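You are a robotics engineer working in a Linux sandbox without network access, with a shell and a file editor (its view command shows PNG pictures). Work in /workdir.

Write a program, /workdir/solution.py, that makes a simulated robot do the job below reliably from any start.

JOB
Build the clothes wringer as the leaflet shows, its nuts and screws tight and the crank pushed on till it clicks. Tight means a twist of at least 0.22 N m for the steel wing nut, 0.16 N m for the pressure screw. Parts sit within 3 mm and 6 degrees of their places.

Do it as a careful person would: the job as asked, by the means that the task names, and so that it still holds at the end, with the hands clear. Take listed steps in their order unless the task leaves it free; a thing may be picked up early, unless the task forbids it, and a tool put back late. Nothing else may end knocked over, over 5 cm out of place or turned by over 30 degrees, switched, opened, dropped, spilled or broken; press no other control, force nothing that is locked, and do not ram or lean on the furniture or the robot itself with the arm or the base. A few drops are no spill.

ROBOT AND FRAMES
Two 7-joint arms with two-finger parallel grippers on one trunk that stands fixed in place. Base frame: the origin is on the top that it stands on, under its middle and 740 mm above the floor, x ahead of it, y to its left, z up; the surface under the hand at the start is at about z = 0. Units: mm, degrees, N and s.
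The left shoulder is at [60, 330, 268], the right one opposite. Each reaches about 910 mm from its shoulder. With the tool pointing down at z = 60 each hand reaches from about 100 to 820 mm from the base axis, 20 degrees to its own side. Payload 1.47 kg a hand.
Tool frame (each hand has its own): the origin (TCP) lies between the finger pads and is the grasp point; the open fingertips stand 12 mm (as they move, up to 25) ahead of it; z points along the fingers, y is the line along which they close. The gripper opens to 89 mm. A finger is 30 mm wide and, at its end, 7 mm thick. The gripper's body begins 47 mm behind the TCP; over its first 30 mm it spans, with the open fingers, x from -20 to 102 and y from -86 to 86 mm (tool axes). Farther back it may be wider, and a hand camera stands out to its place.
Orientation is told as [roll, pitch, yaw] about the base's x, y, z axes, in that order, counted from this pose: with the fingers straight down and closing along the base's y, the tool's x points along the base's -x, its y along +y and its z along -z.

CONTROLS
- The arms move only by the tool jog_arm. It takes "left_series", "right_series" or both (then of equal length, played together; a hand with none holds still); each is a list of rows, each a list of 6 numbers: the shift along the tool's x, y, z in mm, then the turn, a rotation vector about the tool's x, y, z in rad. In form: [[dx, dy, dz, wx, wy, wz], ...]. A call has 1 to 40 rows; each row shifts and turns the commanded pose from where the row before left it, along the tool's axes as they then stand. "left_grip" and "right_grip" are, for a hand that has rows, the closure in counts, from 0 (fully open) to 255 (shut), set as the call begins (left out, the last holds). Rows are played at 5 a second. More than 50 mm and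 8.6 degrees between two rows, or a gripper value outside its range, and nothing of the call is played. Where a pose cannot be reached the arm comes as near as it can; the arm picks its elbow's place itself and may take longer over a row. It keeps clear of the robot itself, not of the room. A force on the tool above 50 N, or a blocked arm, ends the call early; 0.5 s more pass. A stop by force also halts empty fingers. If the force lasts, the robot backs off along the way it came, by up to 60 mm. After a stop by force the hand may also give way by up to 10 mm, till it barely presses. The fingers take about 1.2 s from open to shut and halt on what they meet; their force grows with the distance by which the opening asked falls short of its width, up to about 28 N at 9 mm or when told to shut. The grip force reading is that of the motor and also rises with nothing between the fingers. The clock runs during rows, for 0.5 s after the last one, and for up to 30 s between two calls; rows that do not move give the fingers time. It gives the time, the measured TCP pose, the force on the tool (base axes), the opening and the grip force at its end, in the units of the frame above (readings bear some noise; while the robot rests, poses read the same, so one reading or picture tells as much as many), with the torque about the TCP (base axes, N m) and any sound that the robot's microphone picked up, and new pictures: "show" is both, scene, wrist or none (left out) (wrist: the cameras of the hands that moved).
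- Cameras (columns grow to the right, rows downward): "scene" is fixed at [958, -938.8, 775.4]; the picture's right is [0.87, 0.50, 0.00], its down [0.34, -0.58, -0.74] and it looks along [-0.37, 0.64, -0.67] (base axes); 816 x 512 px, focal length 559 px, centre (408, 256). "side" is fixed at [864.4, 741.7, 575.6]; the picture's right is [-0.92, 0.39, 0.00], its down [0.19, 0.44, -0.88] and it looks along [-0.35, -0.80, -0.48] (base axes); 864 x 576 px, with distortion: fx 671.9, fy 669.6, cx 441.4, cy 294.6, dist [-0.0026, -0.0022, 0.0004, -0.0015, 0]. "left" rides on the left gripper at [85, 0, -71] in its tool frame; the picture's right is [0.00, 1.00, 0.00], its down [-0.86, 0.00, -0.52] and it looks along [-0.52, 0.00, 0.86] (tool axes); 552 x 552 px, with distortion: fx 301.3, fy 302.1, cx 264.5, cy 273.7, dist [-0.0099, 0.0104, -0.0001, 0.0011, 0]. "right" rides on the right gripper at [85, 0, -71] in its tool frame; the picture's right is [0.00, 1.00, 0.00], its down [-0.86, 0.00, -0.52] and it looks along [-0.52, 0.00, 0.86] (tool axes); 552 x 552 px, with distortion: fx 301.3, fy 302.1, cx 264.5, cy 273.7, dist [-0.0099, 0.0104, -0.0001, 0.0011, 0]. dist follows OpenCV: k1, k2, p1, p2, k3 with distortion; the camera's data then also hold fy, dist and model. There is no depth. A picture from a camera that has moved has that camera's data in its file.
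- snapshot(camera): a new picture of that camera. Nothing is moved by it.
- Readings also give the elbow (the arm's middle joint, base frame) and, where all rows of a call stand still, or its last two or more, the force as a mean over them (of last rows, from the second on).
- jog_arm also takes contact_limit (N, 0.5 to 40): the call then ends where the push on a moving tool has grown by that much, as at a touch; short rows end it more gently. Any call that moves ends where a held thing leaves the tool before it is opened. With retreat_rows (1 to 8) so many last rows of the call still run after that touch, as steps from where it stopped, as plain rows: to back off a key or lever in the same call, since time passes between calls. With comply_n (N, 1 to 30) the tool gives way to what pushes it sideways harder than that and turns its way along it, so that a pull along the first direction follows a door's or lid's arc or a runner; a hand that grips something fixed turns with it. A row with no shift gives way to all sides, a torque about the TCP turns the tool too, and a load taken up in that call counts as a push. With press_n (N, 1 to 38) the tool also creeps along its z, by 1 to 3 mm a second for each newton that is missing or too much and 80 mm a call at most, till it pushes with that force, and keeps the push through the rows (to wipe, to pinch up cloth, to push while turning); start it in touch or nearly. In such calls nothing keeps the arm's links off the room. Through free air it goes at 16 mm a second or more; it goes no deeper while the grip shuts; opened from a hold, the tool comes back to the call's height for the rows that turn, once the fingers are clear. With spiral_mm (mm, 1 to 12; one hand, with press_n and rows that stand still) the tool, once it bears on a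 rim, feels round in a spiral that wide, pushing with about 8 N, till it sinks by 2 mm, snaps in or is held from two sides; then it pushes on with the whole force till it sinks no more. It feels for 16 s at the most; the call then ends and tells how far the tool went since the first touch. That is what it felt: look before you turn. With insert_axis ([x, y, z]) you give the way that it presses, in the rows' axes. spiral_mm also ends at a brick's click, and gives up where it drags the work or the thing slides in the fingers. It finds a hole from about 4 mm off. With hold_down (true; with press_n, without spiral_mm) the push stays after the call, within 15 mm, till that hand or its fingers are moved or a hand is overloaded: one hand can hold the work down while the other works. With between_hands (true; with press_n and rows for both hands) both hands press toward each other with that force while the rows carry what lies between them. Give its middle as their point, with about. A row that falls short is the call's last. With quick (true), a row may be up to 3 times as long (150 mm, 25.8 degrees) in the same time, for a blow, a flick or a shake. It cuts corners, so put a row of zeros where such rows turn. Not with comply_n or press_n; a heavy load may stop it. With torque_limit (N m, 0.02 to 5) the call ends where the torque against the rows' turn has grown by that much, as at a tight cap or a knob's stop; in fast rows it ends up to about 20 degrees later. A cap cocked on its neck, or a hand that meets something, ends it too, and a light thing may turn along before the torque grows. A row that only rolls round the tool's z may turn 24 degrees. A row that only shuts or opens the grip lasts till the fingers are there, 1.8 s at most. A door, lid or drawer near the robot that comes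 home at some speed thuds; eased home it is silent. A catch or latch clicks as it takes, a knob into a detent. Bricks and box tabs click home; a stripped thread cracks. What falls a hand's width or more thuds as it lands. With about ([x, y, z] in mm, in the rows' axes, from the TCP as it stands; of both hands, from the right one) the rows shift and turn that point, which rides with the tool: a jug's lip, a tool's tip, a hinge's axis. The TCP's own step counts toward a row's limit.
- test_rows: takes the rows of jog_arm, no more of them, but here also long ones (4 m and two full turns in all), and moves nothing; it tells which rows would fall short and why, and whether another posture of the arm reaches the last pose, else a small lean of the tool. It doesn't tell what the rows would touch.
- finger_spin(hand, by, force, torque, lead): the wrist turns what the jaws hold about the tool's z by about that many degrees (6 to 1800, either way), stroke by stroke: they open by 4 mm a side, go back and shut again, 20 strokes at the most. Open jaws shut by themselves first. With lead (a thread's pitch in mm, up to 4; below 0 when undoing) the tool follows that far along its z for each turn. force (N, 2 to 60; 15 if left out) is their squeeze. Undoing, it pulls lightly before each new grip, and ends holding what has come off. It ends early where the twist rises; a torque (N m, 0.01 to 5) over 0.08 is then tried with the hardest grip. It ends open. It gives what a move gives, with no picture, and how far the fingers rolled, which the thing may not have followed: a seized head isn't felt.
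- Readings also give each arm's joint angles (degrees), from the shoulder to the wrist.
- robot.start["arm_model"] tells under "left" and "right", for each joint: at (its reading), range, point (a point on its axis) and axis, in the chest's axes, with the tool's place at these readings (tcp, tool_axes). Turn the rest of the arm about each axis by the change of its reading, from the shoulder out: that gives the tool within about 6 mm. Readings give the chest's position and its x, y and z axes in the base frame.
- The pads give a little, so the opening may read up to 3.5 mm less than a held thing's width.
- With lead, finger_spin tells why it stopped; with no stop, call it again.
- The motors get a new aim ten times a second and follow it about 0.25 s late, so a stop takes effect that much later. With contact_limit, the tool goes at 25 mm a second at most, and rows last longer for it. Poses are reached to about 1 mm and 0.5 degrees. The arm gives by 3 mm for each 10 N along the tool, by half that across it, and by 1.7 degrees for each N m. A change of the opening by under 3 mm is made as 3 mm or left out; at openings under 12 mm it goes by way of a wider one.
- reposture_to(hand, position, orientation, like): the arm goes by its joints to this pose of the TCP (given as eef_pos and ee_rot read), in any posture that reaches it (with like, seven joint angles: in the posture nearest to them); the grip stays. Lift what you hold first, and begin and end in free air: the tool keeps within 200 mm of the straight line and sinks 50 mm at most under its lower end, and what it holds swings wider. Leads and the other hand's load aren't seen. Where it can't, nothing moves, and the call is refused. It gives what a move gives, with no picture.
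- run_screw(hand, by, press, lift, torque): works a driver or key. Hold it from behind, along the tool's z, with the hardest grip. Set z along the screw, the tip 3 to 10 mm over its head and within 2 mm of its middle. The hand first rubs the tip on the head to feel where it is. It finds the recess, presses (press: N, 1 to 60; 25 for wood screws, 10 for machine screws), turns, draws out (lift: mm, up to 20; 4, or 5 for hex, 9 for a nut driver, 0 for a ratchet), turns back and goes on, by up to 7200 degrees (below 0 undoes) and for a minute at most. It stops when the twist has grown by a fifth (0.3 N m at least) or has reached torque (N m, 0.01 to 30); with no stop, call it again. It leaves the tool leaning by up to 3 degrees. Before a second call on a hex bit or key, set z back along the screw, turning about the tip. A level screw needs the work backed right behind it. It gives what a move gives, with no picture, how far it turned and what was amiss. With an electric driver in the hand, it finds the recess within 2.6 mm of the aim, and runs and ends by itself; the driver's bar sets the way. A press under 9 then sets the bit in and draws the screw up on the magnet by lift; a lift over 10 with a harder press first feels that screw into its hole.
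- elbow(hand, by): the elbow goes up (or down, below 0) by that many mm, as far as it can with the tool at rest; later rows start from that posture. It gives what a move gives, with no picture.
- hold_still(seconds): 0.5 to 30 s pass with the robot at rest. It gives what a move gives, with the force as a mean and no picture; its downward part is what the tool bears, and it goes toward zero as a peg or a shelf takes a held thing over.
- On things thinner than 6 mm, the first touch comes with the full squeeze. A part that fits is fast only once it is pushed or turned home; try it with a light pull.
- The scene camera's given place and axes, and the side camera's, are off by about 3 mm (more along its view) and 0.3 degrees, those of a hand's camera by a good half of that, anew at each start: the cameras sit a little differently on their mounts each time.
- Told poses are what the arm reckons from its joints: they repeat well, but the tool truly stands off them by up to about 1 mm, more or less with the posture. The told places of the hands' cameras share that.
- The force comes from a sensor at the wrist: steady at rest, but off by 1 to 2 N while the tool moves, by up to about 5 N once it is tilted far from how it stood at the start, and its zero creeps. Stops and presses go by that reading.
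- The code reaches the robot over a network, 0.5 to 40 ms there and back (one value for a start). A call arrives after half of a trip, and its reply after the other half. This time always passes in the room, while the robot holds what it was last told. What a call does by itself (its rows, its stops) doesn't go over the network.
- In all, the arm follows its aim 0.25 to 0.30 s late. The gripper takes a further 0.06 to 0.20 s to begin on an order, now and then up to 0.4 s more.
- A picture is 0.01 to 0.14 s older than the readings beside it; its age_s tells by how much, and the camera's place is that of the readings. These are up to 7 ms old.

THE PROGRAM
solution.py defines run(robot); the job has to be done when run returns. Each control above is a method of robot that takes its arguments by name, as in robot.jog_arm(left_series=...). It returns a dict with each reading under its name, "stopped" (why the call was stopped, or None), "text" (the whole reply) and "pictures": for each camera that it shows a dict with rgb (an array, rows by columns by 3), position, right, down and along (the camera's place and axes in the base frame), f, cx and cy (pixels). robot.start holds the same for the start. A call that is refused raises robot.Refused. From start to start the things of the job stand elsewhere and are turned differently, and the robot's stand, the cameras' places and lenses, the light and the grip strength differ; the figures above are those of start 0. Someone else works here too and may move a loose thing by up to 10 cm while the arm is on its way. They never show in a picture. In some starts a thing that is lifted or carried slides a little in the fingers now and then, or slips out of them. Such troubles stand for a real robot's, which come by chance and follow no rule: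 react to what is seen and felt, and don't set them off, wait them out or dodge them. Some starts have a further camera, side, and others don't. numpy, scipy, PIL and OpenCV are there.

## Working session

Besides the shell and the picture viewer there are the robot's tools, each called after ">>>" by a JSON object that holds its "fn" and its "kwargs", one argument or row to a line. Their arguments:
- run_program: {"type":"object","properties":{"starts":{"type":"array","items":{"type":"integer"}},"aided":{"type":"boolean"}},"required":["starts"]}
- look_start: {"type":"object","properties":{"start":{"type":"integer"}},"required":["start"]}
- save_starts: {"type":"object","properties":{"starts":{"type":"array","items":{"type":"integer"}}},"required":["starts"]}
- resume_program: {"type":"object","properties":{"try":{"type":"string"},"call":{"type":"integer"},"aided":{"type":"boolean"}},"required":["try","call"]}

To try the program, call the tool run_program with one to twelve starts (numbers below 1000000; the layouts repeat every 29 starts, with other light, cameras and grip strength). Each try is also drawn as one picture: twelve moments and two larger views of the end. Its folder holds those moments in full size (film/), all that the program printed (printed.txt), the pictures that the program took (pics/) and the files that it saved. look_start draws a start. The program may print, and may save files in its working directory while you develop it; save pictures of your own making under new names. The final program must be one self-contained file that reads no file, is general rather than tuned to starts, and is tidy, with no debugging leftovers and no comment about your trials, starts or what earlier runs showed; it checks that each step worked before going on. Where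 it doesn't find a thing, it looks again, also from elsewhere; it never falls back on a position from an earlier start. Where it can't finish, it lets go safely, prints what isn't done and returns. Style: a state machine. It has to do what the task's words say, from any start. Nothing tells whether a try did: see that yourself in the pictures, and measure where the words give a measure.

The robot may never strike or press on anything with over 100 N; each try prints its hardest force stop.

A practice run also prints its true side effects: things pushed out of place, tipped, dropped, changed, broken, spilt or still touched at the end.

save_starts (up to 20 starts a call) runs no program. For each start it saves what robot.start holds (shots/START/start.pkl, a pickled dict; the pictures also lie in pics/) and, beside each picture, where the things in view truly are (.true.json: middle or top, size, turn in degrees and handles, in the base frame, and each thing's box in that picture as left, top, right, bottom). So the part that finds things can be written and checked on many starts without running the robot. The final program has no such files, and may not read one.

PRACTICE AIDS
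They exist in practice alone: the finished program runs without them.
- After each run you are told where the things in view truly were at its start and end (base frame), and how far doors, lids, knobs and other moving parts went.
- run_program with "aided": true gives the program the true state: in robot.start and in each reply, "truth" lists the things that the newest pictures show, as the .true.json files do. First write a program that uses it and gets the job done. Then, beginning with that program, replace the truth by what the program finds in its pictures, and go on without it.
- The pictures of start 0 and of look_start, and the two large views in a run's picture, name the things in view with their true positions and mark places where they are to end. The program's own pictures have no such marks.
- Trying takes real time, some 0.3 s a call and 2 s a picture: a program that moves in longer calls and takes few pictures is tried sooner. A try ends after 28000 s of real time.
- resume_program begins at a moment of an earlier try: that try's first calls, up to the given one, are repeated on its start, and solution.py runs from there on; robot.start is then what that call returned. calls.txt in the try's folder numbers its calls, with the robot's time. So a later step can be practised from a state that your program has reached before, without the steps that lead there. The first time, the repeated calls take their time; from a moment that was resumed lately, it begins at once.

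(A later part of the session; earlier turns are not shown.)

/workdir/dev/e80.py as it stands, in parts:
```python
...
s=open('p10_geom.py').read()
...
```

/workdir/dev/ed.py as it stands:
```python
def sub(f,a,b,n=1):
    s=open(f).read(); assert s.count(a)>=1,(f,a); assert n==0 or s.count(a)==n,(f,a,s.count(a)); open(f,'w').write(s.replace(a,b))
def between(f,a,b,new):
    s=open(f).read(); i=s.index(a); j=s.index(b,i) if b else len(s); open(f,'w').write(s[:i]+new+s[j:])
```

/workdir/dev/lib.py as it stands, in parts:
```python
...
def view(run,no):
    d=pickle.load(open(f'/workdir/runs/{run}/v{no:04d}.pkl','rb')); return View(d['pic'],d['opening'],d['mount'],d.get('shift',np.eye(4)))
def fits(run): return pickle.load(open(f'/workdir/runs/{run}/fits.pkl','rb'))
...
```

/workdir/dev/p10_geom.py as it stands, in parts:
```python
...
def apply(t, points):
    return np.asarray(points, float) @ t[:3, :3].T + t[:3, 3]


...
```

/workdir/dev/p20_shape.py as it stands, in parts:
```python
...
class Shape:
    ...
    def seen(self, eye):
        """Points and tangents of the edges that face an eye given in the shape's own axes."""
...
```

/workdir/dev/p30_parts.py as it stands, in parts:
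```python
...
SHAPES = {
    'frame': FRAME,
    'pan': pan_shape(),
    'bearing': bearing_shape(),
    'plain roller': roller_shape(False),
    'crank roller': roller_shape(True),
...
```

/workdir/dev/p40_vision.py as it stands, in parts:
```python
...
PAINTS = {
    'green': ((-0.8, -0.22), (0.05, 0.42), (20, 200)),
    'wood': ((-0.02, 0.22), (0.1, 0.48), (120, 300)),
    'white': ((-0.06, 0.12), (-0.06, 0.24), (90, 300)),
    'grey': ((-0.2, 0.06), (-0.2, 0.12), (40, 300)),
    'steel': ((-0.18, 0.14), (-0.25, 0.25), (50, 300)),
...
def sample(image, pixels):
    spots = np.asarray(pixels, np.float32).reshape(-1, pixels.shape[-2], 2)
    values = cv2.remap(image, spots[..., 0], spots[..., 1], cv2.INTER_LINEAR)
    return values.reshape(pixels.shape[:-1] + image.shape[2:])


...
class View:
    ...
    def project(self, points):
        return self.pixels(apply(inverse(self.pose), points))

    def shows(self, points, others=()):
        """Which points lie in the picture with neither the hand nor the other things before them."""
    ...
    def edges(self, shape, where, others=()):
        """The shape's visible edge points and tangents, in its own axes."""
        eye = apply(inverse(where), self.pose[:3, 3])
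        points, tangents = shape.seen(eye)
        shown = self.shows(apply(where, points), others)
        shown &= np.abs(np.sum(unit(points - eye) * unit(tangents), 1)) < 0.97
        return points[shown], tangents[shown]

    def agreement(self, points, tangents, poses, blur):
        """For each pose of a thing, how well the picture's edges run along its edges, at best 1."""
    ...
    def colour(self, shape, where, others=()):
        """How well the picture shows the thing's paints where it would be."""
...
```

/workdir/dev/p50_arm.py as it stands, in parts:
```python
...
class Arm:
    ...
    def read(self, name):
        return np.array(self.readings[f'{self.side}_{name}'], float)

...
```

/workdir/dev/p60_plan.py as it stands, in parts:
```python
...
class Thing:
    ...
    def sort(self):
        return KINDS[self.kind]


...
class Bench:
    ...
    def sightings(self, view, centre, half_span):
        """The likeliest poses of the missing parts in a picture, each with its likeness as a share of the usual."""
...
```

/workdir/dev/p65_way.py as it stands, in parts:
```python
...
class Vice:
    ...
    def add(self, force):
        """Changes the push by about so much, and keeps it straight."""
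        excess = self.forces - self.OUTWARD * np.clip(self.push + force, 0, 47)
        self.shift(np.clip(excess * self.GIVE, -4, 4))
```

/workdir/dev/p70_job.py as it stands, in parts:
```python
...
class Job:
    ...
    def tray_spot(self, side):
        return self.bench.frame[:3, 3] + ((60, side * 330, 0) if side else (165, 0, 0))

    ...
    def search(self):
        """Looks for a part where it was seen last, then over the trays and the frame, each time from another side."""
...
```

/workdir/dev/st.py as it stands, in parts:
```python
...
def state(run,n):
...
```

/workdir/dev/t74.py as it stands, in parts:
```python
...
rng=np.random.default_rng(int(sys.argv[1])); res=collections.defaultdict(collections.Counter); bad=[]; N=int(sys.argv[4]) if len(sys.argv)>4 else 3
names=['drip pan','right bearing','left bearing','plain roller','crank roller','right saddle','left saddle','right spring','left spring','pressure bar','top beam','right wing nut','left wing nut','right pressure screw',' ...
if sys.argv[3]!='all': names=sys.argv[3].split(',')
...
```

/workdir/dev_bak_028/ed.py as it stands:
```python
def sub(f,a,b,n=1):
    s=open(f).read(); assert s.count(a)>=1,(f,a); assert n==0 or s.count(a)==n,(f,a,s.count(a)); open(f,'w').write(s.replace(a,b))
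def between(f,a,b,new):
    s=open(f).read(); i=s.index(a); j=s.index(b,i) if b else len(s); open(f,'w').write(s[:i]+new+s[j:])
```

View /workdir/pics/m.png

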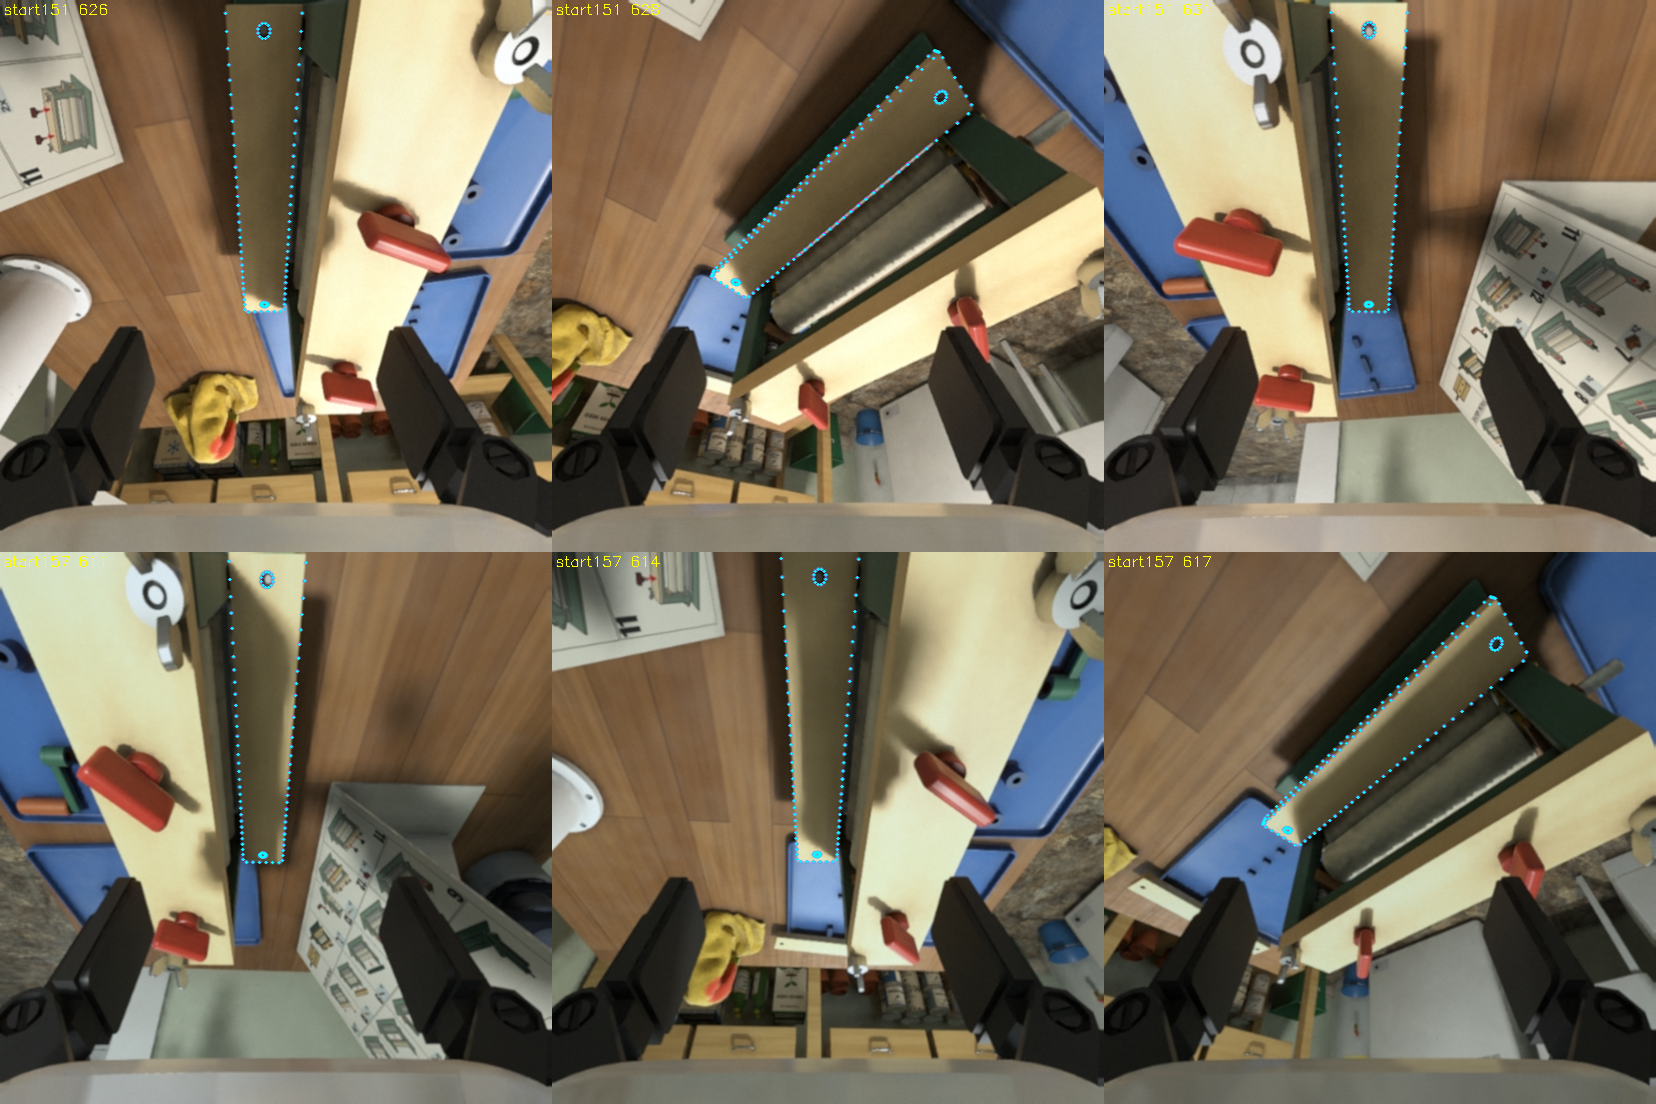

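```bash
cd /workdir/dev; cat > t91.py <<'EOF'
from lib import *
import re
rows=[]
for f in sorted(glob.glob('/workdir/runs/02[468]_start*/fits.pkl')):
    run=f.split('/')[-2]; seen=set()
    for q in fits(run):
        if q['kind']=='board' and q['state']==('check','near feed board') and q['no'] not in seen:
            seen.add(q['no']); v=view(run,q['no']); sh=SHAPES['board']; others=[(SHAPES[a],b) for a,b in q['others'] if a in SHAPES]
            P=apply(q['where'],sh.inner); ok=v.shows(P,others); px=v.project(P[ok])
            sm=cv2.GaussianBlur(v.rgb,(0,0),1.0)+2; c=sample(sm,px); r,g,b=np.log(c).T; br=c.max(1)
            pts,tan=v.edges(sh,q['where'],others); e=float(v.agreement(pts,tan,q['where'][None],1.0)[0])
            d=br<120
            print(run,q['no'],'edges %.2f colour %.2f'%(e,v.colour(sh,q['where'],others)),'dark share %.2f'%d.mean(),*( [np.percentile(x[d],[10,50,90]).round(2) for x in (r-g,g-b,br)] if d.sum()>3 else []))
EOF
python t91.py; grep -n "wood" p*.py
```

```text
024_start30 649 edges 0.80 colour 0.76 dark share 0.50 [0.13 0.14 0.15] [0.32 0.35 0.37] [ 95.15 108.21 118.11]
024_start31 614 edges 0.84 colour 0.91 dark share 0.25 [0.15 0.17 0.17] [0.36 0.37 0.39] [104.22 111.69 119.03]
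024_start35 642 edges 0.87 colour 0.45 dark share 0.75 [0.2  0.2  0.21] [0.41 0.44 0.47] [ 87.3  101.42 109.96]
024_start39 689 edges 0.76 colour 0.90 dark share 0.23 [0.2  0.21 0.22] [0.44 0.45 0.47] [101.64 108.36 117.45]
024_start42 582 edges 0.85 colour 0.76 dark share 0.53 [0.2  0.2  0.22] [0.4  0.44 0.47] [ 94.62 110.93 115.57]
024_start47 657 edges 0.81 colour 1.00 dark share 0.00
024_start48 632 edges 0.77 colour 0.97 dark share 0.00
024_start48 642 edges 0.80 colour 0.92 dark share 0.12 [0.22 0.23 0.24] [0.43 0.44 0.44] [109.64 112.55 116.1 ]
024_start54 575 edges 0.80 colour 0.92 dark share 0.17 [0.12 0.12 0.13] [0.4  0.42 0.43] [102.13 107.44 116.08]
024_start55 632 edges 0.84 colour 0.60 dark share 0.70 [0.18 0.19 0.2 ] [0.38 0.41 0.44] [ 90.02 105.66 115.78]
024_start56 573 edges 0.82 colour 0.42 dark share 0.85 [0.11 0.12 0.13] [0.3  0.35 0.38] [ 83.99  99.9  117.19]
024_start56 575 edges 0.80 colour 0.59 dark share 0.72 [0.12 0.12 0.13] [0.34 0.35 0.37] [ 91.89 106.66 113.65]
026_start116 600 edges 0.87 colour 0.90 dark share 0.30 [0.18 0.18 0.19] [0.41 0.42 0.43] [105.13 112.99 117.29]
026_start119 660 edges 0.41 colour 0.01 dark share 0.90 [-0.33 -0.27 -0.17] [0.23 0.36 0.42] [41.05 50.13 80.31]
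026_start119 662 edges 0.31 colour 0.00 dark share 1.00 [-0.34 -0.26  0.03] [0.23 0.42 0.55] [23.71 31.74 61.52]
026_start119 665 edges 0.35 colour 0.00 dark share 1.00 [-0.37 -0.28 -0.18] [0.3  0.36 0.45] [34.   45.63 50.6 ]
026_start119 713 edges 0.79 colour 0.93 dark share 0.15 [0.2  0.21 0.22] [0.43 0.46 0.47] [100.51 109.06 113.6 ]
026_start120 637 edges 0.87 colour 0.93 dark share 0.15 [0.1  0.11 0.11] [0.3  0.31 0.32] [ 97.59 108.92 115.34]
026_start121 681 edges 0.81 colour 0.29 dark share 0.97 [0.19 0.21 0.22] [0.37 0.44 0.47] [ 84.91  99.78 114.17]
026_start121 683 edges 0.78 colour 0.20 dark share 0.97 [0.2  0.22 0.23] [0.39 0.46 0.49] [ 82.61  94.63 109.6 ]
026_start121 686 edges 0.73 colour 0.29 dark share 1.00 [0.2  0.21 0.23] [0.42 0.45 0.47] [ 90.55 102.26 111.85]
026_start123 717 edges 0.83 colour 1.00 dark share 0.00
026_start125 624 edges 0.83 colour 0.53 dark share 0.72 [0.13 0.14 0.16] [0.3  0.35 0.37] [ 91.8  103.4  114.47]
026_start127 618 edges 0.89 colour 0.39 dark share 0.82 [0.17 0.18 0.19] [0.36 0.41 0.43] [ 84.07 100.23 110.24]
026_start130 601 edges 0.87 colour 0.94 dark share 0.12 [0.17 0.19 0.2 ] [0.43 0.43 0.44] [104.25 108.68 110.71]
026_start130 612 edges 0.85 colour 0.91 dark share 0.23 [0.18 0.18 0.2 ] [0.42 0.44 0.47] [101.05 109.29 119.05]
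026_start132 695 edges 0.75 colour 0.99 dark share 0.03
026_start133 591 edges 0.93 colour 0.97 dark share 0.15 [0.08 0.08 0.09] [0.31 0.33 0.33] [111.04 115.71 117.19]
026_start138 618 edges 0.83 colour 0.73 dark share 0.60 [0.14 0.15 0.16] [0.34 0.35 0.37] [ 92.72 111.46 118.1 ]
028_start146 621 edges 0.81 colour 0.82 dark share 0.40 [0.15 0.17 0.19] [0.32 0.37 0.4 ] [ 96.05 107.98 118.44]
028_start147 625 edges 0.79 colour 1.00 dark share 0.00
028_start151 626 edges 0.77 colour 0.21 dark share 1.00 [0.15 0.15 0.16] [0.38 0.4  0.42] [ 90.32  99.1  106.57]
028_start151 628 edges 0.73 colour 0.24 dark share 1.00 [0.15 0.16 0.16] [0.39 0.41 0.43] [ 90.74 100.43 107.36]
028_start151 631 edges 0.77 colour 0.09 dark share 1.00 [0.15 0.16 0.16] [0.39 0.41 0.42] [ 86.48  96.28 100.29]
028_start153 635 edges 0.79 colour 0.99 dark share 0.03
028_start155 634 edges 0.82 colour 0.96 dark share 0.12 [0.19 0.21 0.22] [0.44 0.46 0.48] [104.95 114.58 118.37]
028_start155 644 edges 0.81 colour 0.92 dark share 0.20 [0.19 0.2  0.21] [0.43 0.45 0.47] [100.65 109.22 119.11]
028_start157 611 edges 0.73 colour 0.08 dark share 0.97 [0.09 0.1  0.1 ] [0.36 0.38 0.39] [84.74 90.95 99.05]
028_start157 614 edges 0.84 colour 0.17 dark share 0.90 [0.08 0.09 0.1 ] [0.34 0.38 0.39] [ 85.81  92.09 102.81]
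028_start157 617 edges 0.79 colour 0.20 dark share 0.85 [0.09 0.1  0.1 ] [0.35 0.38 0.4 ] [ 81.35  86.44 102.67]
028_start158 607 edges 0.81 colour 0.90 dark share 0.30 [0.18 0.19 0.2 ] [0.41 0.43 0.44] [104.37 111.35 118.31]
028_start160 593 edges 0.93 colour 1.00 dark share 0.03
028_start163 658 edges 0.87 colour 0.82 dark share 0.50 [0.16 0.16 0.17] [0.39 0.41 0.42] [102.65 113.26 118.74]
028_start164 582 edges 0.77 colour 0.92 dark share 0.17 [0.17 0.17 0.19] [0.43 0.45 0.46] [103.32 106.34 117.48]
028_start165 618 edges 0.84 colour 0.90 dark share 0.23 [0.09 0.09 0.1 ] [0.32 0.33 0.35] [100.94 108.28 118.  ]
028_start166 647 edges 0.84 colour 0.89 dark share 0.25 [0.19 0.2  0.2 ] [0.41 0.43 0.44] [ 99.14 109.59 118.87]
p30_parts.py:57:    return Shape([box((-130, 130), (-half_width, half_width), (-half_height, half_height), 'wood')], marks)
p40_vision.py:6:    'wood': ((-0.02, 0.22), (0.1, 0.48), (120, 300)),
```

```bash
cd /workdir/dev; head -22 ../runs/028_start151/log.txt | cut -c1-200; cat > t92.py <<'EOF'
from st import *
import re,sys
for f in sorted(glob.glob('/workdir/runs/02[68]_start*/log.txt'))[int(sys.argv[1])::2]:
    run=f.split('/')[-2]; n=int(re.search(r'\[(\d+) t=\d+ r=\d+\] choose',open(f).read())[1]); job=state(run,n); b=job.bench
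    true=[t for t in b.things if t.kind in('board','beam')]
    nos=sorted(int(x[-8:-4]) for x in glob.glob(f'/workdir/runs/{run}/v*.pkl') if int(x[-8:-4])<=n)
    tv=[(nos[-6],1),(nos[-2],0),(nos[-1],-1)]
    out=[]
    for low in (120,80):
        PAINTS['wood']=PAINTS['wood'][:2]+((low,300),)
        b.things=[]; b.missing=lambda:['beam','board']; sg=[]
        for no,side in tv: sg+=b.sightings(view(run,no),job.tray_spot(side)[:2],220)
        good=[max([l for l,s in sg if s.kind==t.kind and np.linalg.norm((s.pose-t.pose)[:3,3])<10],default=0) for t in true]
        bad=[(round(l,2),s.kind) for l,s in sg if all(np.linalg.norm((s.pose-t.pose)[:2,3])>60 for t in true)]
        out.append(f'{np.round(good,2)} false {max(bad,default=None)}')
    print(run,*out,sep='   |   ',flush=True)
EOF
(python t92.py 0 > /tmp/a0.txt 2>&1 &  python t92.py 1 > /tmp/a1.txt 2>&1; wait); cat /tmp/a0.txt /tmp/a1.txt
```

```text
[0 t=0 r=0] wake: drip pan 
[4 t=9 r=56] find_frame: drip pan 
    fit v6 frame d [-11.     2.37  -0.53   0.16  -0.06   0.34] like 0.53
    fit v6 frame d [21.58  3.97 -0.44  0.1  -0.05 -1.98] like 0.52
    fit v6 frame d [ 3.71  5.8  -0.2  -0.1  -0.02 -0.39] like 0.12
    fit v6 frame d [-19.82  -4.33  -0.04   0.06  -0.    -0.01] like 0.04
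[6 t=10 r=63] survey: drip pan 
   elbow {'hand': 'left', 'by': 15.344420065983627} -> [220.2, 224.9, 495.8]
    fit v9 frame d [ 1.75 -2.25  3.49 -0.04 -0.08 -0.06] like 0.46
    fit v11 frame d [-0.15 -5.11  3.2  -0.11 -0.03 -0.08] like 0.60
    fit v14 frame d [-2.09 -1.38  3.19 -0.13  0.06 -0.08] like 0.48
    fit v19 frame d [ 1.96  1.05 -0.59 -0.07 -0.    0.01] like 0.54
    fit v21 frame d [ 0.09  2.3  -0.58  0.09 -0.08 -0.02] like 0.59
    fit v23 frame d [-0.69 -1.03 -1.   -0.11 -0.06  0.13] like 0.50
    fit v16 beam d [ 0.07 -0.27  0.05  0.02 -0.    0.02] like 1.06
    fit v27 board d [-0.17 -0.16  0.03 -0.03  0.    0.1 ] like 0.76
    fit v16 bar d [-0.12  0.1  -0.03  0.   -0.    0.02] like 0.78
    fit v27 crank roller d [ 0.05  0.2   0.02 -0.    0.04 -0.02] like 0.56
    fit v27 plain roller d [-0.32  0.28  0.02 -0.    0.05 -0.14] like 0.78
    fit v25 pan d [-0.3   0.96 -0.   -0.03  0.    0.14] like 0.52
    fit v25 crank d [ 0.04  0.22  0.01  0.01 -0.    0.14] like 0.60
    fit v27 saddle d [-0.06 -0.03  0.   -0.01 -0.01 -0.02] like 0.51
026_start116   |   [1.08 1.09 1.09] false (0.47, 'board')   |   [1.08 1.09 1.09] false (0.47, 'board')
026_start120   |   [1.06 1.16 1.07] false (0.38, 'board')   |   [1.06 1.16 1.07] false (0.44, 'board')
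026_start123   |   [1.08 1.06 0.96] false (np.float64(0.54), 'board')   |   [1.08 1.06 0.96] false (np.float64(0.54), 'board')
026_start127   |   [1.1  1.09 0.99] false (np.float64(0.47), 'board')   |   [1.1  1.09 0.99] false (np.float64(0.47), 'board')
026_start132   |   [1.09 1.11 0.86] false (0.47, 'board')   |   [1.09 1.11 0.86] false (0.43, 'board')
026_start138   |   [1.03 1.08 0.96] false (np.float64(0.44), 'board')   |   [1.03 1.08 0.96] false (np.float64(0.44), 'board')
028_start146   |   [1.04 1.04 1.  ] false (0.49, 'board')   |   [1.04 1.04 1.  ] false (0.49, 'board')
028_start151   |   [1.06 1.14 0.87] false (0.48, 'board')   |   [1.06 1.14 0.87] false (0.46, 'board')
028_start155   |   [1.04 1.08 0.92] false (np.float64(0.45), 'beam')   |   [1.04 1.08 0.92] false (0.45, 'board')
028_start158   |   [1.03 1.1  1.05] false (np.float64(0.48), 'board')   |   [1.03 1.1  1.05] false (np.float64(0.48), 'board')
028_start163   |   [1.06 1.11 0.87] false (0.45, 'board')   |   [1.06 1.11 0.87] false (0.4, 'board')
028_start165   |   [0.98 1.12 1.05] false (np.float64(0.56), 'board')   |   [0.98 1.12 1.05] false (np.float64(0.55), 'board')
026_start119   |   [1.   1.06 0.93] false (np.float64(0.48), 'board')   |   [1.   1.06 0.93] false (np.float64(0.48), 'board')
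026_start121   |   [1.1  1.03 0.88] false (0.47, 'board')   |   [1.1  1.03 0.88] false (0.41, 'board')
026_start125   |   [1.09 1.1  1.1 ] false (0.45, 'board')   |   [1.09 1.1  1.1 ] false (0.45, 'board')
026_start130   |   [0.98 1.03 0.88] false (0.37, 'board')   |   [0.98 1.03 0.88] false (0.46, 'board')
026_start133   |   [1.08 1.1  0.97] false (0.37, 'board')   |   [1.08 1.1  0.97] false (0.37, 'board')
026_start144   |   [1.1  1.11 1.06] false (0.48, 'board')   |   [1.1  1.11 1.06] false (0.48, 'board')
028_start147   |   [1.05 1.07 0.91] false (0.48, 'board')   |   [1.05 1.07 0.91] false (0.48, 'board')
028_start153   |   [1.1  1.11 0.98] false (0.5, 'board')   |   [1.1  1.11 0.98] false (0.5, 'board')
028_start157   |   [1.07 1.07 0.8 ] false (0.31, 'board')   |   [1.07 1.07 0.8 ] false (0.46, 'board')
028_start160   |   [1.08 1.12 0.87] false (0.44, 'board')   |   [1.08 1.12 0.87] false (0.48, 'board')
028_start164   |   [1.09 1.04 0.88] false (0.45, 'board')   |   [1.09 1.04 0.88] false (0.47, 'board')
028_start166   |   [1.07 1.09 1.01] false (np.float64(0.51), 'board')   |   [1.07 1.09 1.01] false (0.49, 'board')
```

```bash
cd /workdir/dev; python - <<'EOF'
from ed import *
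sub('p40_vision.py',"'wood': ((-0.02, 0.22), (0.1, 0.48), (120, 300)),","'wood': ((-0.02, 0.22), (0.1, 0.48), (80, 300)),")
EOF
cat > t93.py <<'EOF'
import glob,re,collections,numpy as np
US={'frame':.46,'beam':1,'board':.88,'bar':.77,'crank roller':.63,'plain roller':.78,'pan':.55,'crank':.6,'saddle':.41,'bearing':.42,'screw':.42,'nut':.43,'spring':.63}
A=collections.defaultdict(list); B=collections.defaultdict(list); C=collections.defaultdict(list); T=collections.defaultdict(list); I=collections.defaultdict(list)
for f in sorted(glob.glob('/workdir/runs/02[468]_start*/log.txt')):
    run=f.split('/')[-2].replace('_start','/'); txt=open(f).read()
    blocks=re.split(r'\n(?=\[\d+ t=)',txt); tries=collections.Counter()
    for b in blocks:
        m=re.match(r'\[(\d+) t=\d+ r=\d+\] (\w+): (.*?) ?(\(|\n|$)',b)
        if not m: continue
        st,step=m[2],m[3].strip()
        F=[(int(a),k,float(l)) for a,k,l in re.findall(r'fit v(\d+) (.*?) d .* like ([-0-9.]+)',b)]
        if st=='approach' and F:
            nos=sorted({a for a,_,_ in F})
            for D,no in zip((A,B),nos):
                q=[x for x in F if x[0]==no]; k=q[0][1]; l=q[0][2] if q[0][2]>q[1][2]+.2*US[k] else q[1][2]
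                D[k].append((round(l/US[k],2),run,no))
        if st=='carry':
            for a,k,l in F:
                if k=='frame' and l>0: C[step].append((round(l/.46,2),run,a))
        if st=='try_beside': tries[step]+=1
        if st=='check':
            for d in re.findall(r'INSPECT .*? like [-0-9.]+ \[(.*?)\]',b):
                d=np.array(d.split(),float); I[step].append((round(np.linalg.norm(d[:3]),1),round(np.linalg.norm(d[3:]),1),run))
    for k,v in tries.items(): T[k].append((v,run))
for name,D in (('hover',A),('near',B),('frame in carry',C)):
    print('--',name)
    for k,v in D.items(): v.sort(); print(k,len(v),v[:4])
print('-- tries')
for k,v in T.items(): v.sort(reverse=True); print(k,len(v),v[:5])
print('-- inspect')
for k,v in I.items(): v.sort(reverse=True); print(k,v[:4])
EOF
python t93.py | sed 's/np.float64//g'
```

```text
-- hover
pan 40 [(0.45, '024/37', 59), (0.91, '028/164', 29), (0.95, '026/130', 41), (0.96, '026/130', 29)]
bearing 71 [(0.93, '028/165', 99), (0.95, '026/121', 80), (0.98, '024/55', 72), (1.0, '026/130', 66)]
plain roller 34 [(0.81, '028/157', 106), (0.83, '024/48', 94), (0.83, '028/151', 112), (0.85, '024/55', 95)]
crank roller 34 [(1.11, '026/130', 144), (1.19, '024/39', 189), (1.19, '026/132', 144), (1.21, '028/151', 139)]
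saddle 68 [(1.0, '028/157', 181), (1.41, '028/165', 205), (1.44, '026/121', 181), (1.44, '026/132', 234)]
spring 71 [(0.78, '026/125', 218), (0.81, '026/130', 213), (0.81, '026/132', 279), (0.83, '024/42', 191)]
bar 35 [(0.92, '026/132', 325), (0.94, '026/130', 253), (0.95, '026/138', 265), (0.97, '024/42', 233)]
beam 36 [(0.82, '024/39', 357), (0.83, '028/157', 269), (0.91, '028/166', 302), (0.92, '026/125', 307)]
nut 72 [(1.02, '026/132', 373), (1.02, '026/133', 296), (1.02, '028/151', 295), (1.05, '026/125', 333)]
screw 72 [(0.6, '026/144', 520), (0.81, '028/157', 434), (0.93, '028/163', 545), (0.95, '028/163', 480)]
board 81 [(0.8, '026/130', 582), (0.81, '026/132', 699), (0.89, '028/147', 627), (0.91, '024/48', 646)]
crank 36 [(0.87, '024/48', 672), (0.92, '026/116', 621), (0.95, '028/157', 647), (0.97, '024/42', 606)]
-- near
pan 39 [(0.53, '024/44', 31), (0.55, '026/121', 30), (0.82, '024/37', 31), (0.84, '028/157', 31)]
bearing 70 [(0.81, '024/39', 141), (0.86, '028/165', 101), (0.88, '028/155', 119), (0.95, '024/48', 54)]
plain roller 34 [(0.76, '024/55', 97), (0.77, '028/157', 108), (0.78, '024/39', 164), (0.78, '024/48', 96)]
crank roller 34 [(1.02, '024/48', 125), (1.02, '028/155', 175), (1.05, '024/30', 158), (1.05, '026/125', 146)]
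saddle 68 [(1.22, '028/157', 183), (1.41, '024/31', 185), (1.41, '026/116', 184), (1.46, '024/55', 168)]
spring 71 [(0.05, '026/120', 254), (0.1, '024/31', 248), (0.11, '026/125', 244), (0.86, '028/157', 206)]
bar 35 [(0.9, '028/165', 267), (0.97, '026/130', 255), (0.99, '026/132', 327), (0.99, '028/166', 258)]
beam 36 [(0.84, '026/130', 283), (0.86, '028/157', 271), (0.88, '026/121', 287), (0.88, '026/125', 309)]
nut 72 [(0.28, '028/165', 322), (1.12, '026/125', 335), (1.12, '028/165', 399), (1.14, '028/151', 365)]
screw 72 [(0.43, '026/144', 522), (0.93, '026/121', 530), (0.95, '026/130', 510), (0.95, '026/132', 518)]
board 81 [(0.85, '028/157', 624), (0.89, '024/47', 661), (0.93, '028/147', 629), (0.95, '024/30', 681)]
crank 36 [(0.67, '024/48', 674), (0.67, '026/121', 718), (0.73, '028/164', 607), (0.77, '026/132', 843)]
-- frame in carry
drip pan 39 [(0.87, '026/127', 36), (0.89, '024/31', 36), (0.89, '026/125', 36), (0.89, '028/158', 36)]
right bearing 68 [(1.17, '026/125', 59), (1.17, '026/130', 73), (1.2, '026/125', 61), (1.2, '028/147', 64)]
left bearing 68 [(1.0, '026/138', 88), (1.07, '026/130', 97), (1.11, '024/48', 79), (1.13, '024/39', 146)]
plain roller 68 [(0.67, '024/42', 109), (0.72, '028/158', 115), (0.78, '026/116', 118), (0.83, '026/130', 122)]
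crank roller 68 [(0.67, '026/119', 181), (0.7, '024/55', 132), (0.7, '026/120', 173), (0.7, '028/164', 143)]
right saddle 68 [(1.07, '026/127', 165), (1.09, '026/119', 204), (1.11, '026/125', 185), (1.11, '026/130', 177)]
left saddle 68 [(0.98, '024/39', 249), (0.98, '024/48', 179), (0.98, '026/130', 201), (1.0, '028/153', 195)]
right spring 68 [(1.0, '026/125', 225), (1.0, '026/130', 220), (1.0, '028/165', 232), (1.07, '024/35', 202)]
left spring 68 [(0.91, '026/130', 240), (0.96, '024/48', 223), (0.98, '024/48', 221), (0.98, '028/158', 233)]
pressure bar 68 [(0.76, '028/158', 256), (0.83, '028/158', 253), (0.85, '026/125', 280), (0.87, '026/121', 267)]
right wing nut 68 [(0.54, '024/42', 288), (0.54, '024/48', 331), (0.57, '024/39', 389), (0.57, '024/48', 333)]
left wing nut 68 [(0.57, '024/39', 460), (0.63, '024/42', 356), (0.67, '026/121', 397), (0.67, '026/130', 382)]
right pressure screw 68 [(0.54, '026/121', 468), (0.54, '026/132', 523), (0.57, '024/39', 526), (0.57, '024/55', 424)]
left pressure screw 66 [(0.72, '024/42', 496), (0.72, '024/42', 498), (0.74, '026/132', 614), (0.74, '028/158', 515)]
near feed board 71 [(0.17, '026/127', 576), (0.24, '026/121', 610), (0.24, '026/121', 639), (0.33, '028/160', 581)]
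far feed board 65 [(0.33, '028/153', 645), (0.48, '028/155', 655), (0.52, '028/153', 647), (0.54, '028/157', 632)]
crank 64 [(0.61, '026/138', 647), (0.67, '026/138', 649), (0.83, '028/163', 702), (0.89, '026/130', 642)]
top beam 6 [(1.11, '028/157', 276), (1.35, '026/133', 279), (1.37, '026/132', 357), (1.48, '028/151', 279)]
-- tries
right bearing 12 [(8, '024/39'), (3, '028/155'), (2, '024/30'), (1, '028/165'), (1, '028/158')]
left bearing 15 [(3, '028/147'), (2, '028/151'), (2, '026/125'), (2, '024/47'), (2, '024/30')]
left pressure screw 8 [(3, '028/157'), (2, '024/55'), (1, '028/166'), (1, '028/160'), (1, '028/158')]
crank 19 [(4, '024/47'), (3, '028/151'), (3, '026/132'), (3, '024/30'), (2, '028/164')]
right saddle 9 [(5, '026/132'), (1, '028/165'), (1, '028/164'), (1, '028/147'), (1, '026/144')]
left saddle 11 [(3, '024/47'), (3, '024/31'), (2, '028/153'), (2, '028/147'), (2, '026/132')]
top beam 1 [(2, '024/35')]
drip pan 6 [(4, '026/123'), (2, '028/155'), (2, '026/120'), (2, '026/119'), (1, '028/153')]
pressure bar 3 [(2, '028/166'), (1, '026/138'), (1, '024/39')]
right pressure screw 5 [(2, '026/132'), (2, '026/120'), (1, '028/153'), (1, '024/47'), (1, '024/39')]
near feed board 6 [(4, '024/55'), (3, '028/163'), (2, '028/166'), (1, '026/123'), (1, '026/119')]
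far feed board 5 [(14, '026/132'), (2, '026/123'), (1, '028/163'), (1, '028/158'), (1, '026/121')]
left wing nut 3 [(4, '028/163'), (1, '028/158'), (1, '028/153')]
-- inspect
drip pan [((2.9), (0.8), '026/119'), ((2.7), (1.2), '026/132'), ((2.5), (1.1), '026/120'), ((2.3), (1.1), '026/127')]
right bearing [((2.7), (1.6), '028/165'), ((2.5), (1.2), '024/56'), ((2.4), (0.8), '026/133'), ((2.3), (1.8), '026/120')]
left bearing [((3.1), (1.5), '024/54'), ((3.1), (0.6), '024/47'), ((3.0), (1.5), '028/164'), ((2.8), (0.7), '028/165')]
plain roller [((3.0), (0.7), '026/125'), ((2.7), (0.8), '028/158'), ((2.6), (0.9), '028/157'), ((2.6), (0.5), '024/30')]
crank roller [((2.0), (0.3), '028/158'), ((1.8), (0.2), '026/132'), ((1.7), (0.1), '024/39'), ((1.6), (0.4), '028/147')]
right saddle [((2.1), (1.9), '026/125'), ((1.7), (2.1), '024/30'), ((1.7), (1.3), '028/157'), ((1.5), (1.8), '028/158')]
left saddle [((1.7), (0.7), '024/31'), ((1.6), (1.6), '028/153'), ((1.5), (1.7), '028/155'), ((1.5), (1.5), '026/125')]
right spring [((3.6), (1.3), '024/42'), ((3.4), (4.4), '028/157'), ((3.1), (2.3), '026/144'), ((2.6), (3.1), '024/30')]
left spring [((2.9), (2.7), '028/153'), ((2.9), (0.2), '024/47'), ((2.7), (1.2), '024/48'), ((2.6), (2.3), '026/144')]
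pressure bar [((4.4), (1.1), '024/56'), ((4.0), (1.2), '028/146'), ((3.9), (0.9), '028/163'), ((3.8), (1.2), '028/160')]
top beam [((2.4), (0.4), '026/125'), ((2.1), (0.4), '028/157'), ((2.1), (0.4), '026/130'), ((2.0), (0.8), '028/158')]
right wing nut [((1.6), (0.8), '028/166'), ((1.6), (0.6), '026/121'), ((1.5), (0.9), '026/138'), ((1.5), (0.8), '028/147')]
left wing nut [((1.5), (1.4), '028/163'), ((1.1), (1.2), '024/56'), ((1.0), (1.4), '026/138'), ((1.0), (1.3), '024/47')]
right pressure screw [((2.2), (1.9), '028/146'), ((2.1), (2.5), '026/144'), ((2.1), (1.5), '028/155'), ((2.0), (3.3), '026/123')]
left pressure screw [((2.8), (3.5), '028/165'), ((2.7), (2.2), '028/153'), ((2.5), (2.1), '024/39'), ((2.5), (2.0), '028/163')]
near feed board [((5.6), (2.8), '026/130'), ((4.6), (1.9), '024/48'), ((4.2), (2.0), '028/155'), ((2.7), (2.7), '026/119')]
far feed board [((1.6), (0.6), '028/158'), ((1.5), (0.5), '026/116'), ((1.5), (0.2), '024/42'), ((1.4), (0.4), '024/30')]
crank [((4.9), (6.1), '024/42'), ((4.8), (7.5), '026/130'), ((4.6), (7.8), '026/123'), ((4.2), (6.4), '024/56')]
```

```bash
cd /workdir/runs; grep -h "INSPECT pressure bar" 02[68]_start*/log.txt | cut -c1-100; grep -h "INSPECT right spring" 028_start*/log.txt | cut -c1-100; grep -A3 -B12 "let_go: pressure bar" 028_start146/log.txt | cut -c1-150; sed -n '/\] approach: left pressure screw/,/\] carry/p' 026_start144/log.txt | cut -c1-150 | head -50
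```

```text
    INSPECT pressure bar like 0.85 [ 0.41  0.92 -2.05  0.86 -0.31 -0.08]
    INSPECT pressure bar like 0.80 [-0.46 -0.81 -1.46  0.68  0.53 -0.53]
    INSPECT pressure bar like 0.93 [-0.27 -0.09 -2.62 -0.96 -0.34 -0.2 ]
    INSPECT pressure bar like 1.06 [ 0.96  0.83 -2.92  0.87  0.89  0.32]
    INSPECT pressure bar like 1.08 [ 1.35  0.37 -1.54 -0.01  0.7  -0.03]
    INSPECT pressure bar like 0.87 [ 1.27  0.18  0.87 -0.02 -0.79 -0.07]
    INSPECT pressure bar like 1.02 [ 0.05 -0.33 -2.96 -0.2   0.41  0.29]
    INSPECT pressure bar like 0.94 [-0.09 -0.86 -1.05  0.21 -0.38  0.29]
    INSPECT pressure bar like 0.94 [0.43 0.59 0.37 0.27 0.05 0.05]
    INSPECT pressure bar like 0.93 [ 0.4  -0.5   0.9   0.26 -0.93 -0.17]
    INSPECT pressure bar like 1.10 [ 1.42  1.04 -2.28 -0.56  0.88  0.5 ]
    INSPECT pressure bar like 0.87 [-0.7  -0.44 -2.93 -0.16  0.73  0.  ]
    INSPECT pressure bar like 0.95 [-0.71  0.04 -3.91 -0.07  1.13  0.39]
    INSPECT pressure bar like 0.87 [ 0.58  0.24 -2.16  0.08  0.65 -0.24]
    INSPECT pressure bar like 0.98 [-0.17  0.41 -2.6   0.05  0.44  0.15]
    INSPECT pressure bar like 1.00 [ 0.17 -0.15 -0.2  -0.72 -0.41 -0.09]
    INSPECT pressure bar like 0.82 [-0.03 -0.14 -1.92 -0.07 -0.06  0.1 ]
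    INSPECT pressure bar like 0.94 [ 0.37  0.21 -1.88 -0.22  0.07  0.1 ]
    INSPECT pressure bar like 0.72 [-0.54 -0.4  -2.48  0.67 -0.83  0.2 ]
    INSPECT pressure bar like 0.99 [ 0.35  0.53 -3.77 -0.08  1.14  0.26]
    INSPECT pressure bar like 0.84 [ 0.54 -0.19 -3.9  -0.26 -0.88 -0.01]
    INSPECT pressure bar like 1.07 [-0.22  0.37 -0.58  0.45  0.18  0.21]
    INSPECT pressure bar like 0.90 [-0.52 -0.29 -1.35 -0.07  0.31  0.08]
    INSPECT pressure bar like 0.78 [-0.61  0.43 -2.06  0.73 -0.48 -0.03]
    INSPECT right spring like 1.10 [ 0.62 -0.78 -2.02  1.49 -0.93 -0.  ]
    INSPECT right spring like 0.74 [ 2.12 -0.02 -0.86 -0.15  1.65  0.01]
    INSPECT right spring like 0.73 [ 0.82 -0.49  0.06  1.6   0.58  0.  ]
    INSPECT right spring like 0.80 [ 1.9   0.16 -1.62 -0.11  0.52  0.  ]
    INSPECT right spring like 0.76 [ 1.14  0.1  -1.16 -0.39  0.67 -0.  ]
    INSPECT right spring like 0.78 [-3.13  0.24  1.23 -2.62 -3.51  0.  ]
    INSPECT right spring like 1.22 [-1.35  0.3   0.91 -1.68  2.03  0.  ]
    INSPECT right spring like 0.73 [-0.16 -0.51 -1.06 -0.41 -0.9   0.  ]
    INSPECT right spring like 0.72 [ 1.71 -0.21 -1.23  0.95  0.48  0.  ]
    INSPECT right spring like 0.76 [ 1.03 -0.07 -0.64 -0.25  1.76  0.  ]
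    INSPECT right spring like 0.74 [-0.35 -0.19 -1.73 -0.19  0.8  -0.01]
    INSPECT right spring like 0.77 [-0.61 -0.92  1.16  2.3  -1.88 -0.  ]
    fit v258 bar d [-0.34  0.06  0.29  0.01  0.05 -0.02] like 0.47
    fit v258 bar d [ 0.31  0.19 -0.74  0.55  0.73  0.17] like 0.48
    fit v258 frame d [-0.04  0.21 -0.19 -0.    0.03 -0.11] like 0.45
          t525 h 26.4/25.9 off [ 0.1  0.2 -0.2] want [0. 0. 0.] F [-0.3  0.  -0.1] T [-0.01 -0.08  0.  ] 
          t526 h 24.9/24.7 off [-0.2  0.6 -0.2] want [0. 0. 0.] F [-0.1  0.   0.1] T [ 0.02 -0.02  0.  ] 
          t528 h 23.5/23.5 off [-0.5 -0.5 -0.2] want [0. 0. 0.] F [ 0.  -0.1  0.1] T [ 0.04 -0.03  0.  ] 
[261 t=528 r=3210] insert: pressure bar 
          t530 h 18.0/17.5 off [ 0.8  0.2 -0.2] want [0. 0. 0.] F [-0.1 -0.   0. ] T [ 0.01 -0.06  0.  ] 
          t531 h 4.3/4.0 off [-0.2 -0.2  0.1] want [0. 0. 0.] F [0.  0.6 0. ] T [-0.02 -0.02  0.04] 
   #264 jog_arm stopped in row 8 (right hand): CONTACT []
     STOP t534 h -0.6/-0.6 off [-0.1 -0.  -0.2] want [0. 0. 0.] F [-0.1  0.6  1.7] T [-0.03  0.17  0.03] 
          t535 h -0.8/-1.7 off [-0.2 -0.1 -0.2] want [0. 0. 0.] F [0.2 0.6 2.9] T [-0.02  0.2   0.03] 
[265 t=535 r=3284] let_go: pressure bar 
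[267 t=538 r=3304] check: pressure bar 
    fit v269 bar d [-0.71  0.04 -3.91 -0.07  1.13  0.39] like 0.73
    fit v269 bar d [-1.07  0.18 -5.28  1.3   1.59  0.33] like 0.72
[506 t=1068 r=5598] approach: left pressure screw ('right', array([ 0. ,  0. , 60.7]), 0.0, 21.4, 0.0, True, 0)
    fit v508 screw d [0.72 0.36 0.39 0.37 0.16 1.58] like 0.43
    fit v508 screw d [ 0.62  0.12  0.85  0.05 -0.13  1.38] like 0.43
    fit v508 screw d [ 0.01 -0.05  0.1   0.01 -0.01 -0.17] like 0.42
    fit v510 screw d [ 1.76  1.03 -0.33  1.79 -1.21  0.72] like 0.45
    fit v510 screw d [-0.04  0.01  0.68  0.   -0.18 -0.37] like 0.41
    fit v510 screw d [ 0.09 -0.01  0.12 -0.01  0.    0.41] like 0.39
[510 t=1073 r=5618] take: left pressure screw 
[513 t=1079 r=5637] carry: left pressure screw (8.0, array([ 0.  , -0.1 ,  0.7 ,  0.01,  0.02, -0.01]))
[518 t=1087 r=5660] approach: left pressure screw ('right', array([ 0. ,  0. , 60.7]), 0.0, 21.4, 0.0, True, 0)
    fit v520 screw d [ 1.67 -2.4   0.45 -0.68  0.07  3.31] like 0.26
    fit v520 screw d [ 0.28 -2.15 -0.62 -0.52 -0.26  2.81] like 0.25
    fit v520 screw d [ 0.02  0.17 -0.01 -0.03 -0.01  0.91] like 0.26
    fit v522 screw d [ 6.34 -0.24 -0.2   0.47  0.85  4.03] like 0.18
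    fit v522 screw d [ 0.56 -0.51  0.31 -0.8  -0.76 -2.59] like 0.08
Setback: the screw is no longer where it was
[522 t=1092 r=5678] recover: left pressure screw 
[525 t=1096 r=5690] search: left pressure screw 
    took in [] missing ['screw']
[527 t=1098 r=5698] choose: left pressure screw 
[527 t=1098 r=5698] search: left pressure screw 
    took in [] missing ['screw']
[529 t=1101 r=5708] choose: left pressure screw 
[529 t=1101 r=5708] search: left pressure screw 
    took in [] missing ['screw']
[531 t=1106 r=5726] choose: left pressure screw 
[531 t=1106 r=5726] search: left pressure screw 
    took in [] missing ['screw']
[534 t=1114 r=5750] choose: left pressure screw 
[534 t=1114 r=5750] search: left pressure screw 
    took in [] missing ['screw']
[537 t=1123 r=5774] choose: left pressure screw 
[537 t=1123 r=5774] search: left pressure screw 
    took in [] missing ['screw']
[539 t=1126 r=5785] choose: left pressure screw 
[539 t=1126 r=5785] search: left pressure screw 
    took in [] missing ['screw']
[541 t=1129 r=5796] choose: left pressure screw 
[541 t=1129 r=5796] search: left pressure screw 
    took in [] missing ['screw']
[543 t=1134 r=5814] choose: left pressure screw 
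[543 t=1134 r=5814] search: left pressure screw 
    took in [] missing ['screw']
[546 t=1141 r=5837] choose: left pressure screw 
[546 t=1141 r=5837] search: left pressure screw 
   elbow {'hand': 'right', 'by': 37.06587301591219} -> [-37.2, -320.0, 549.1]
    took in [] missing ['screw']
[550 t=1150 r=5866] choose: left pressure screw 
[550 t=1150 r=5866] search: left pressure screw 
No screw is to be found that can be taken.
```

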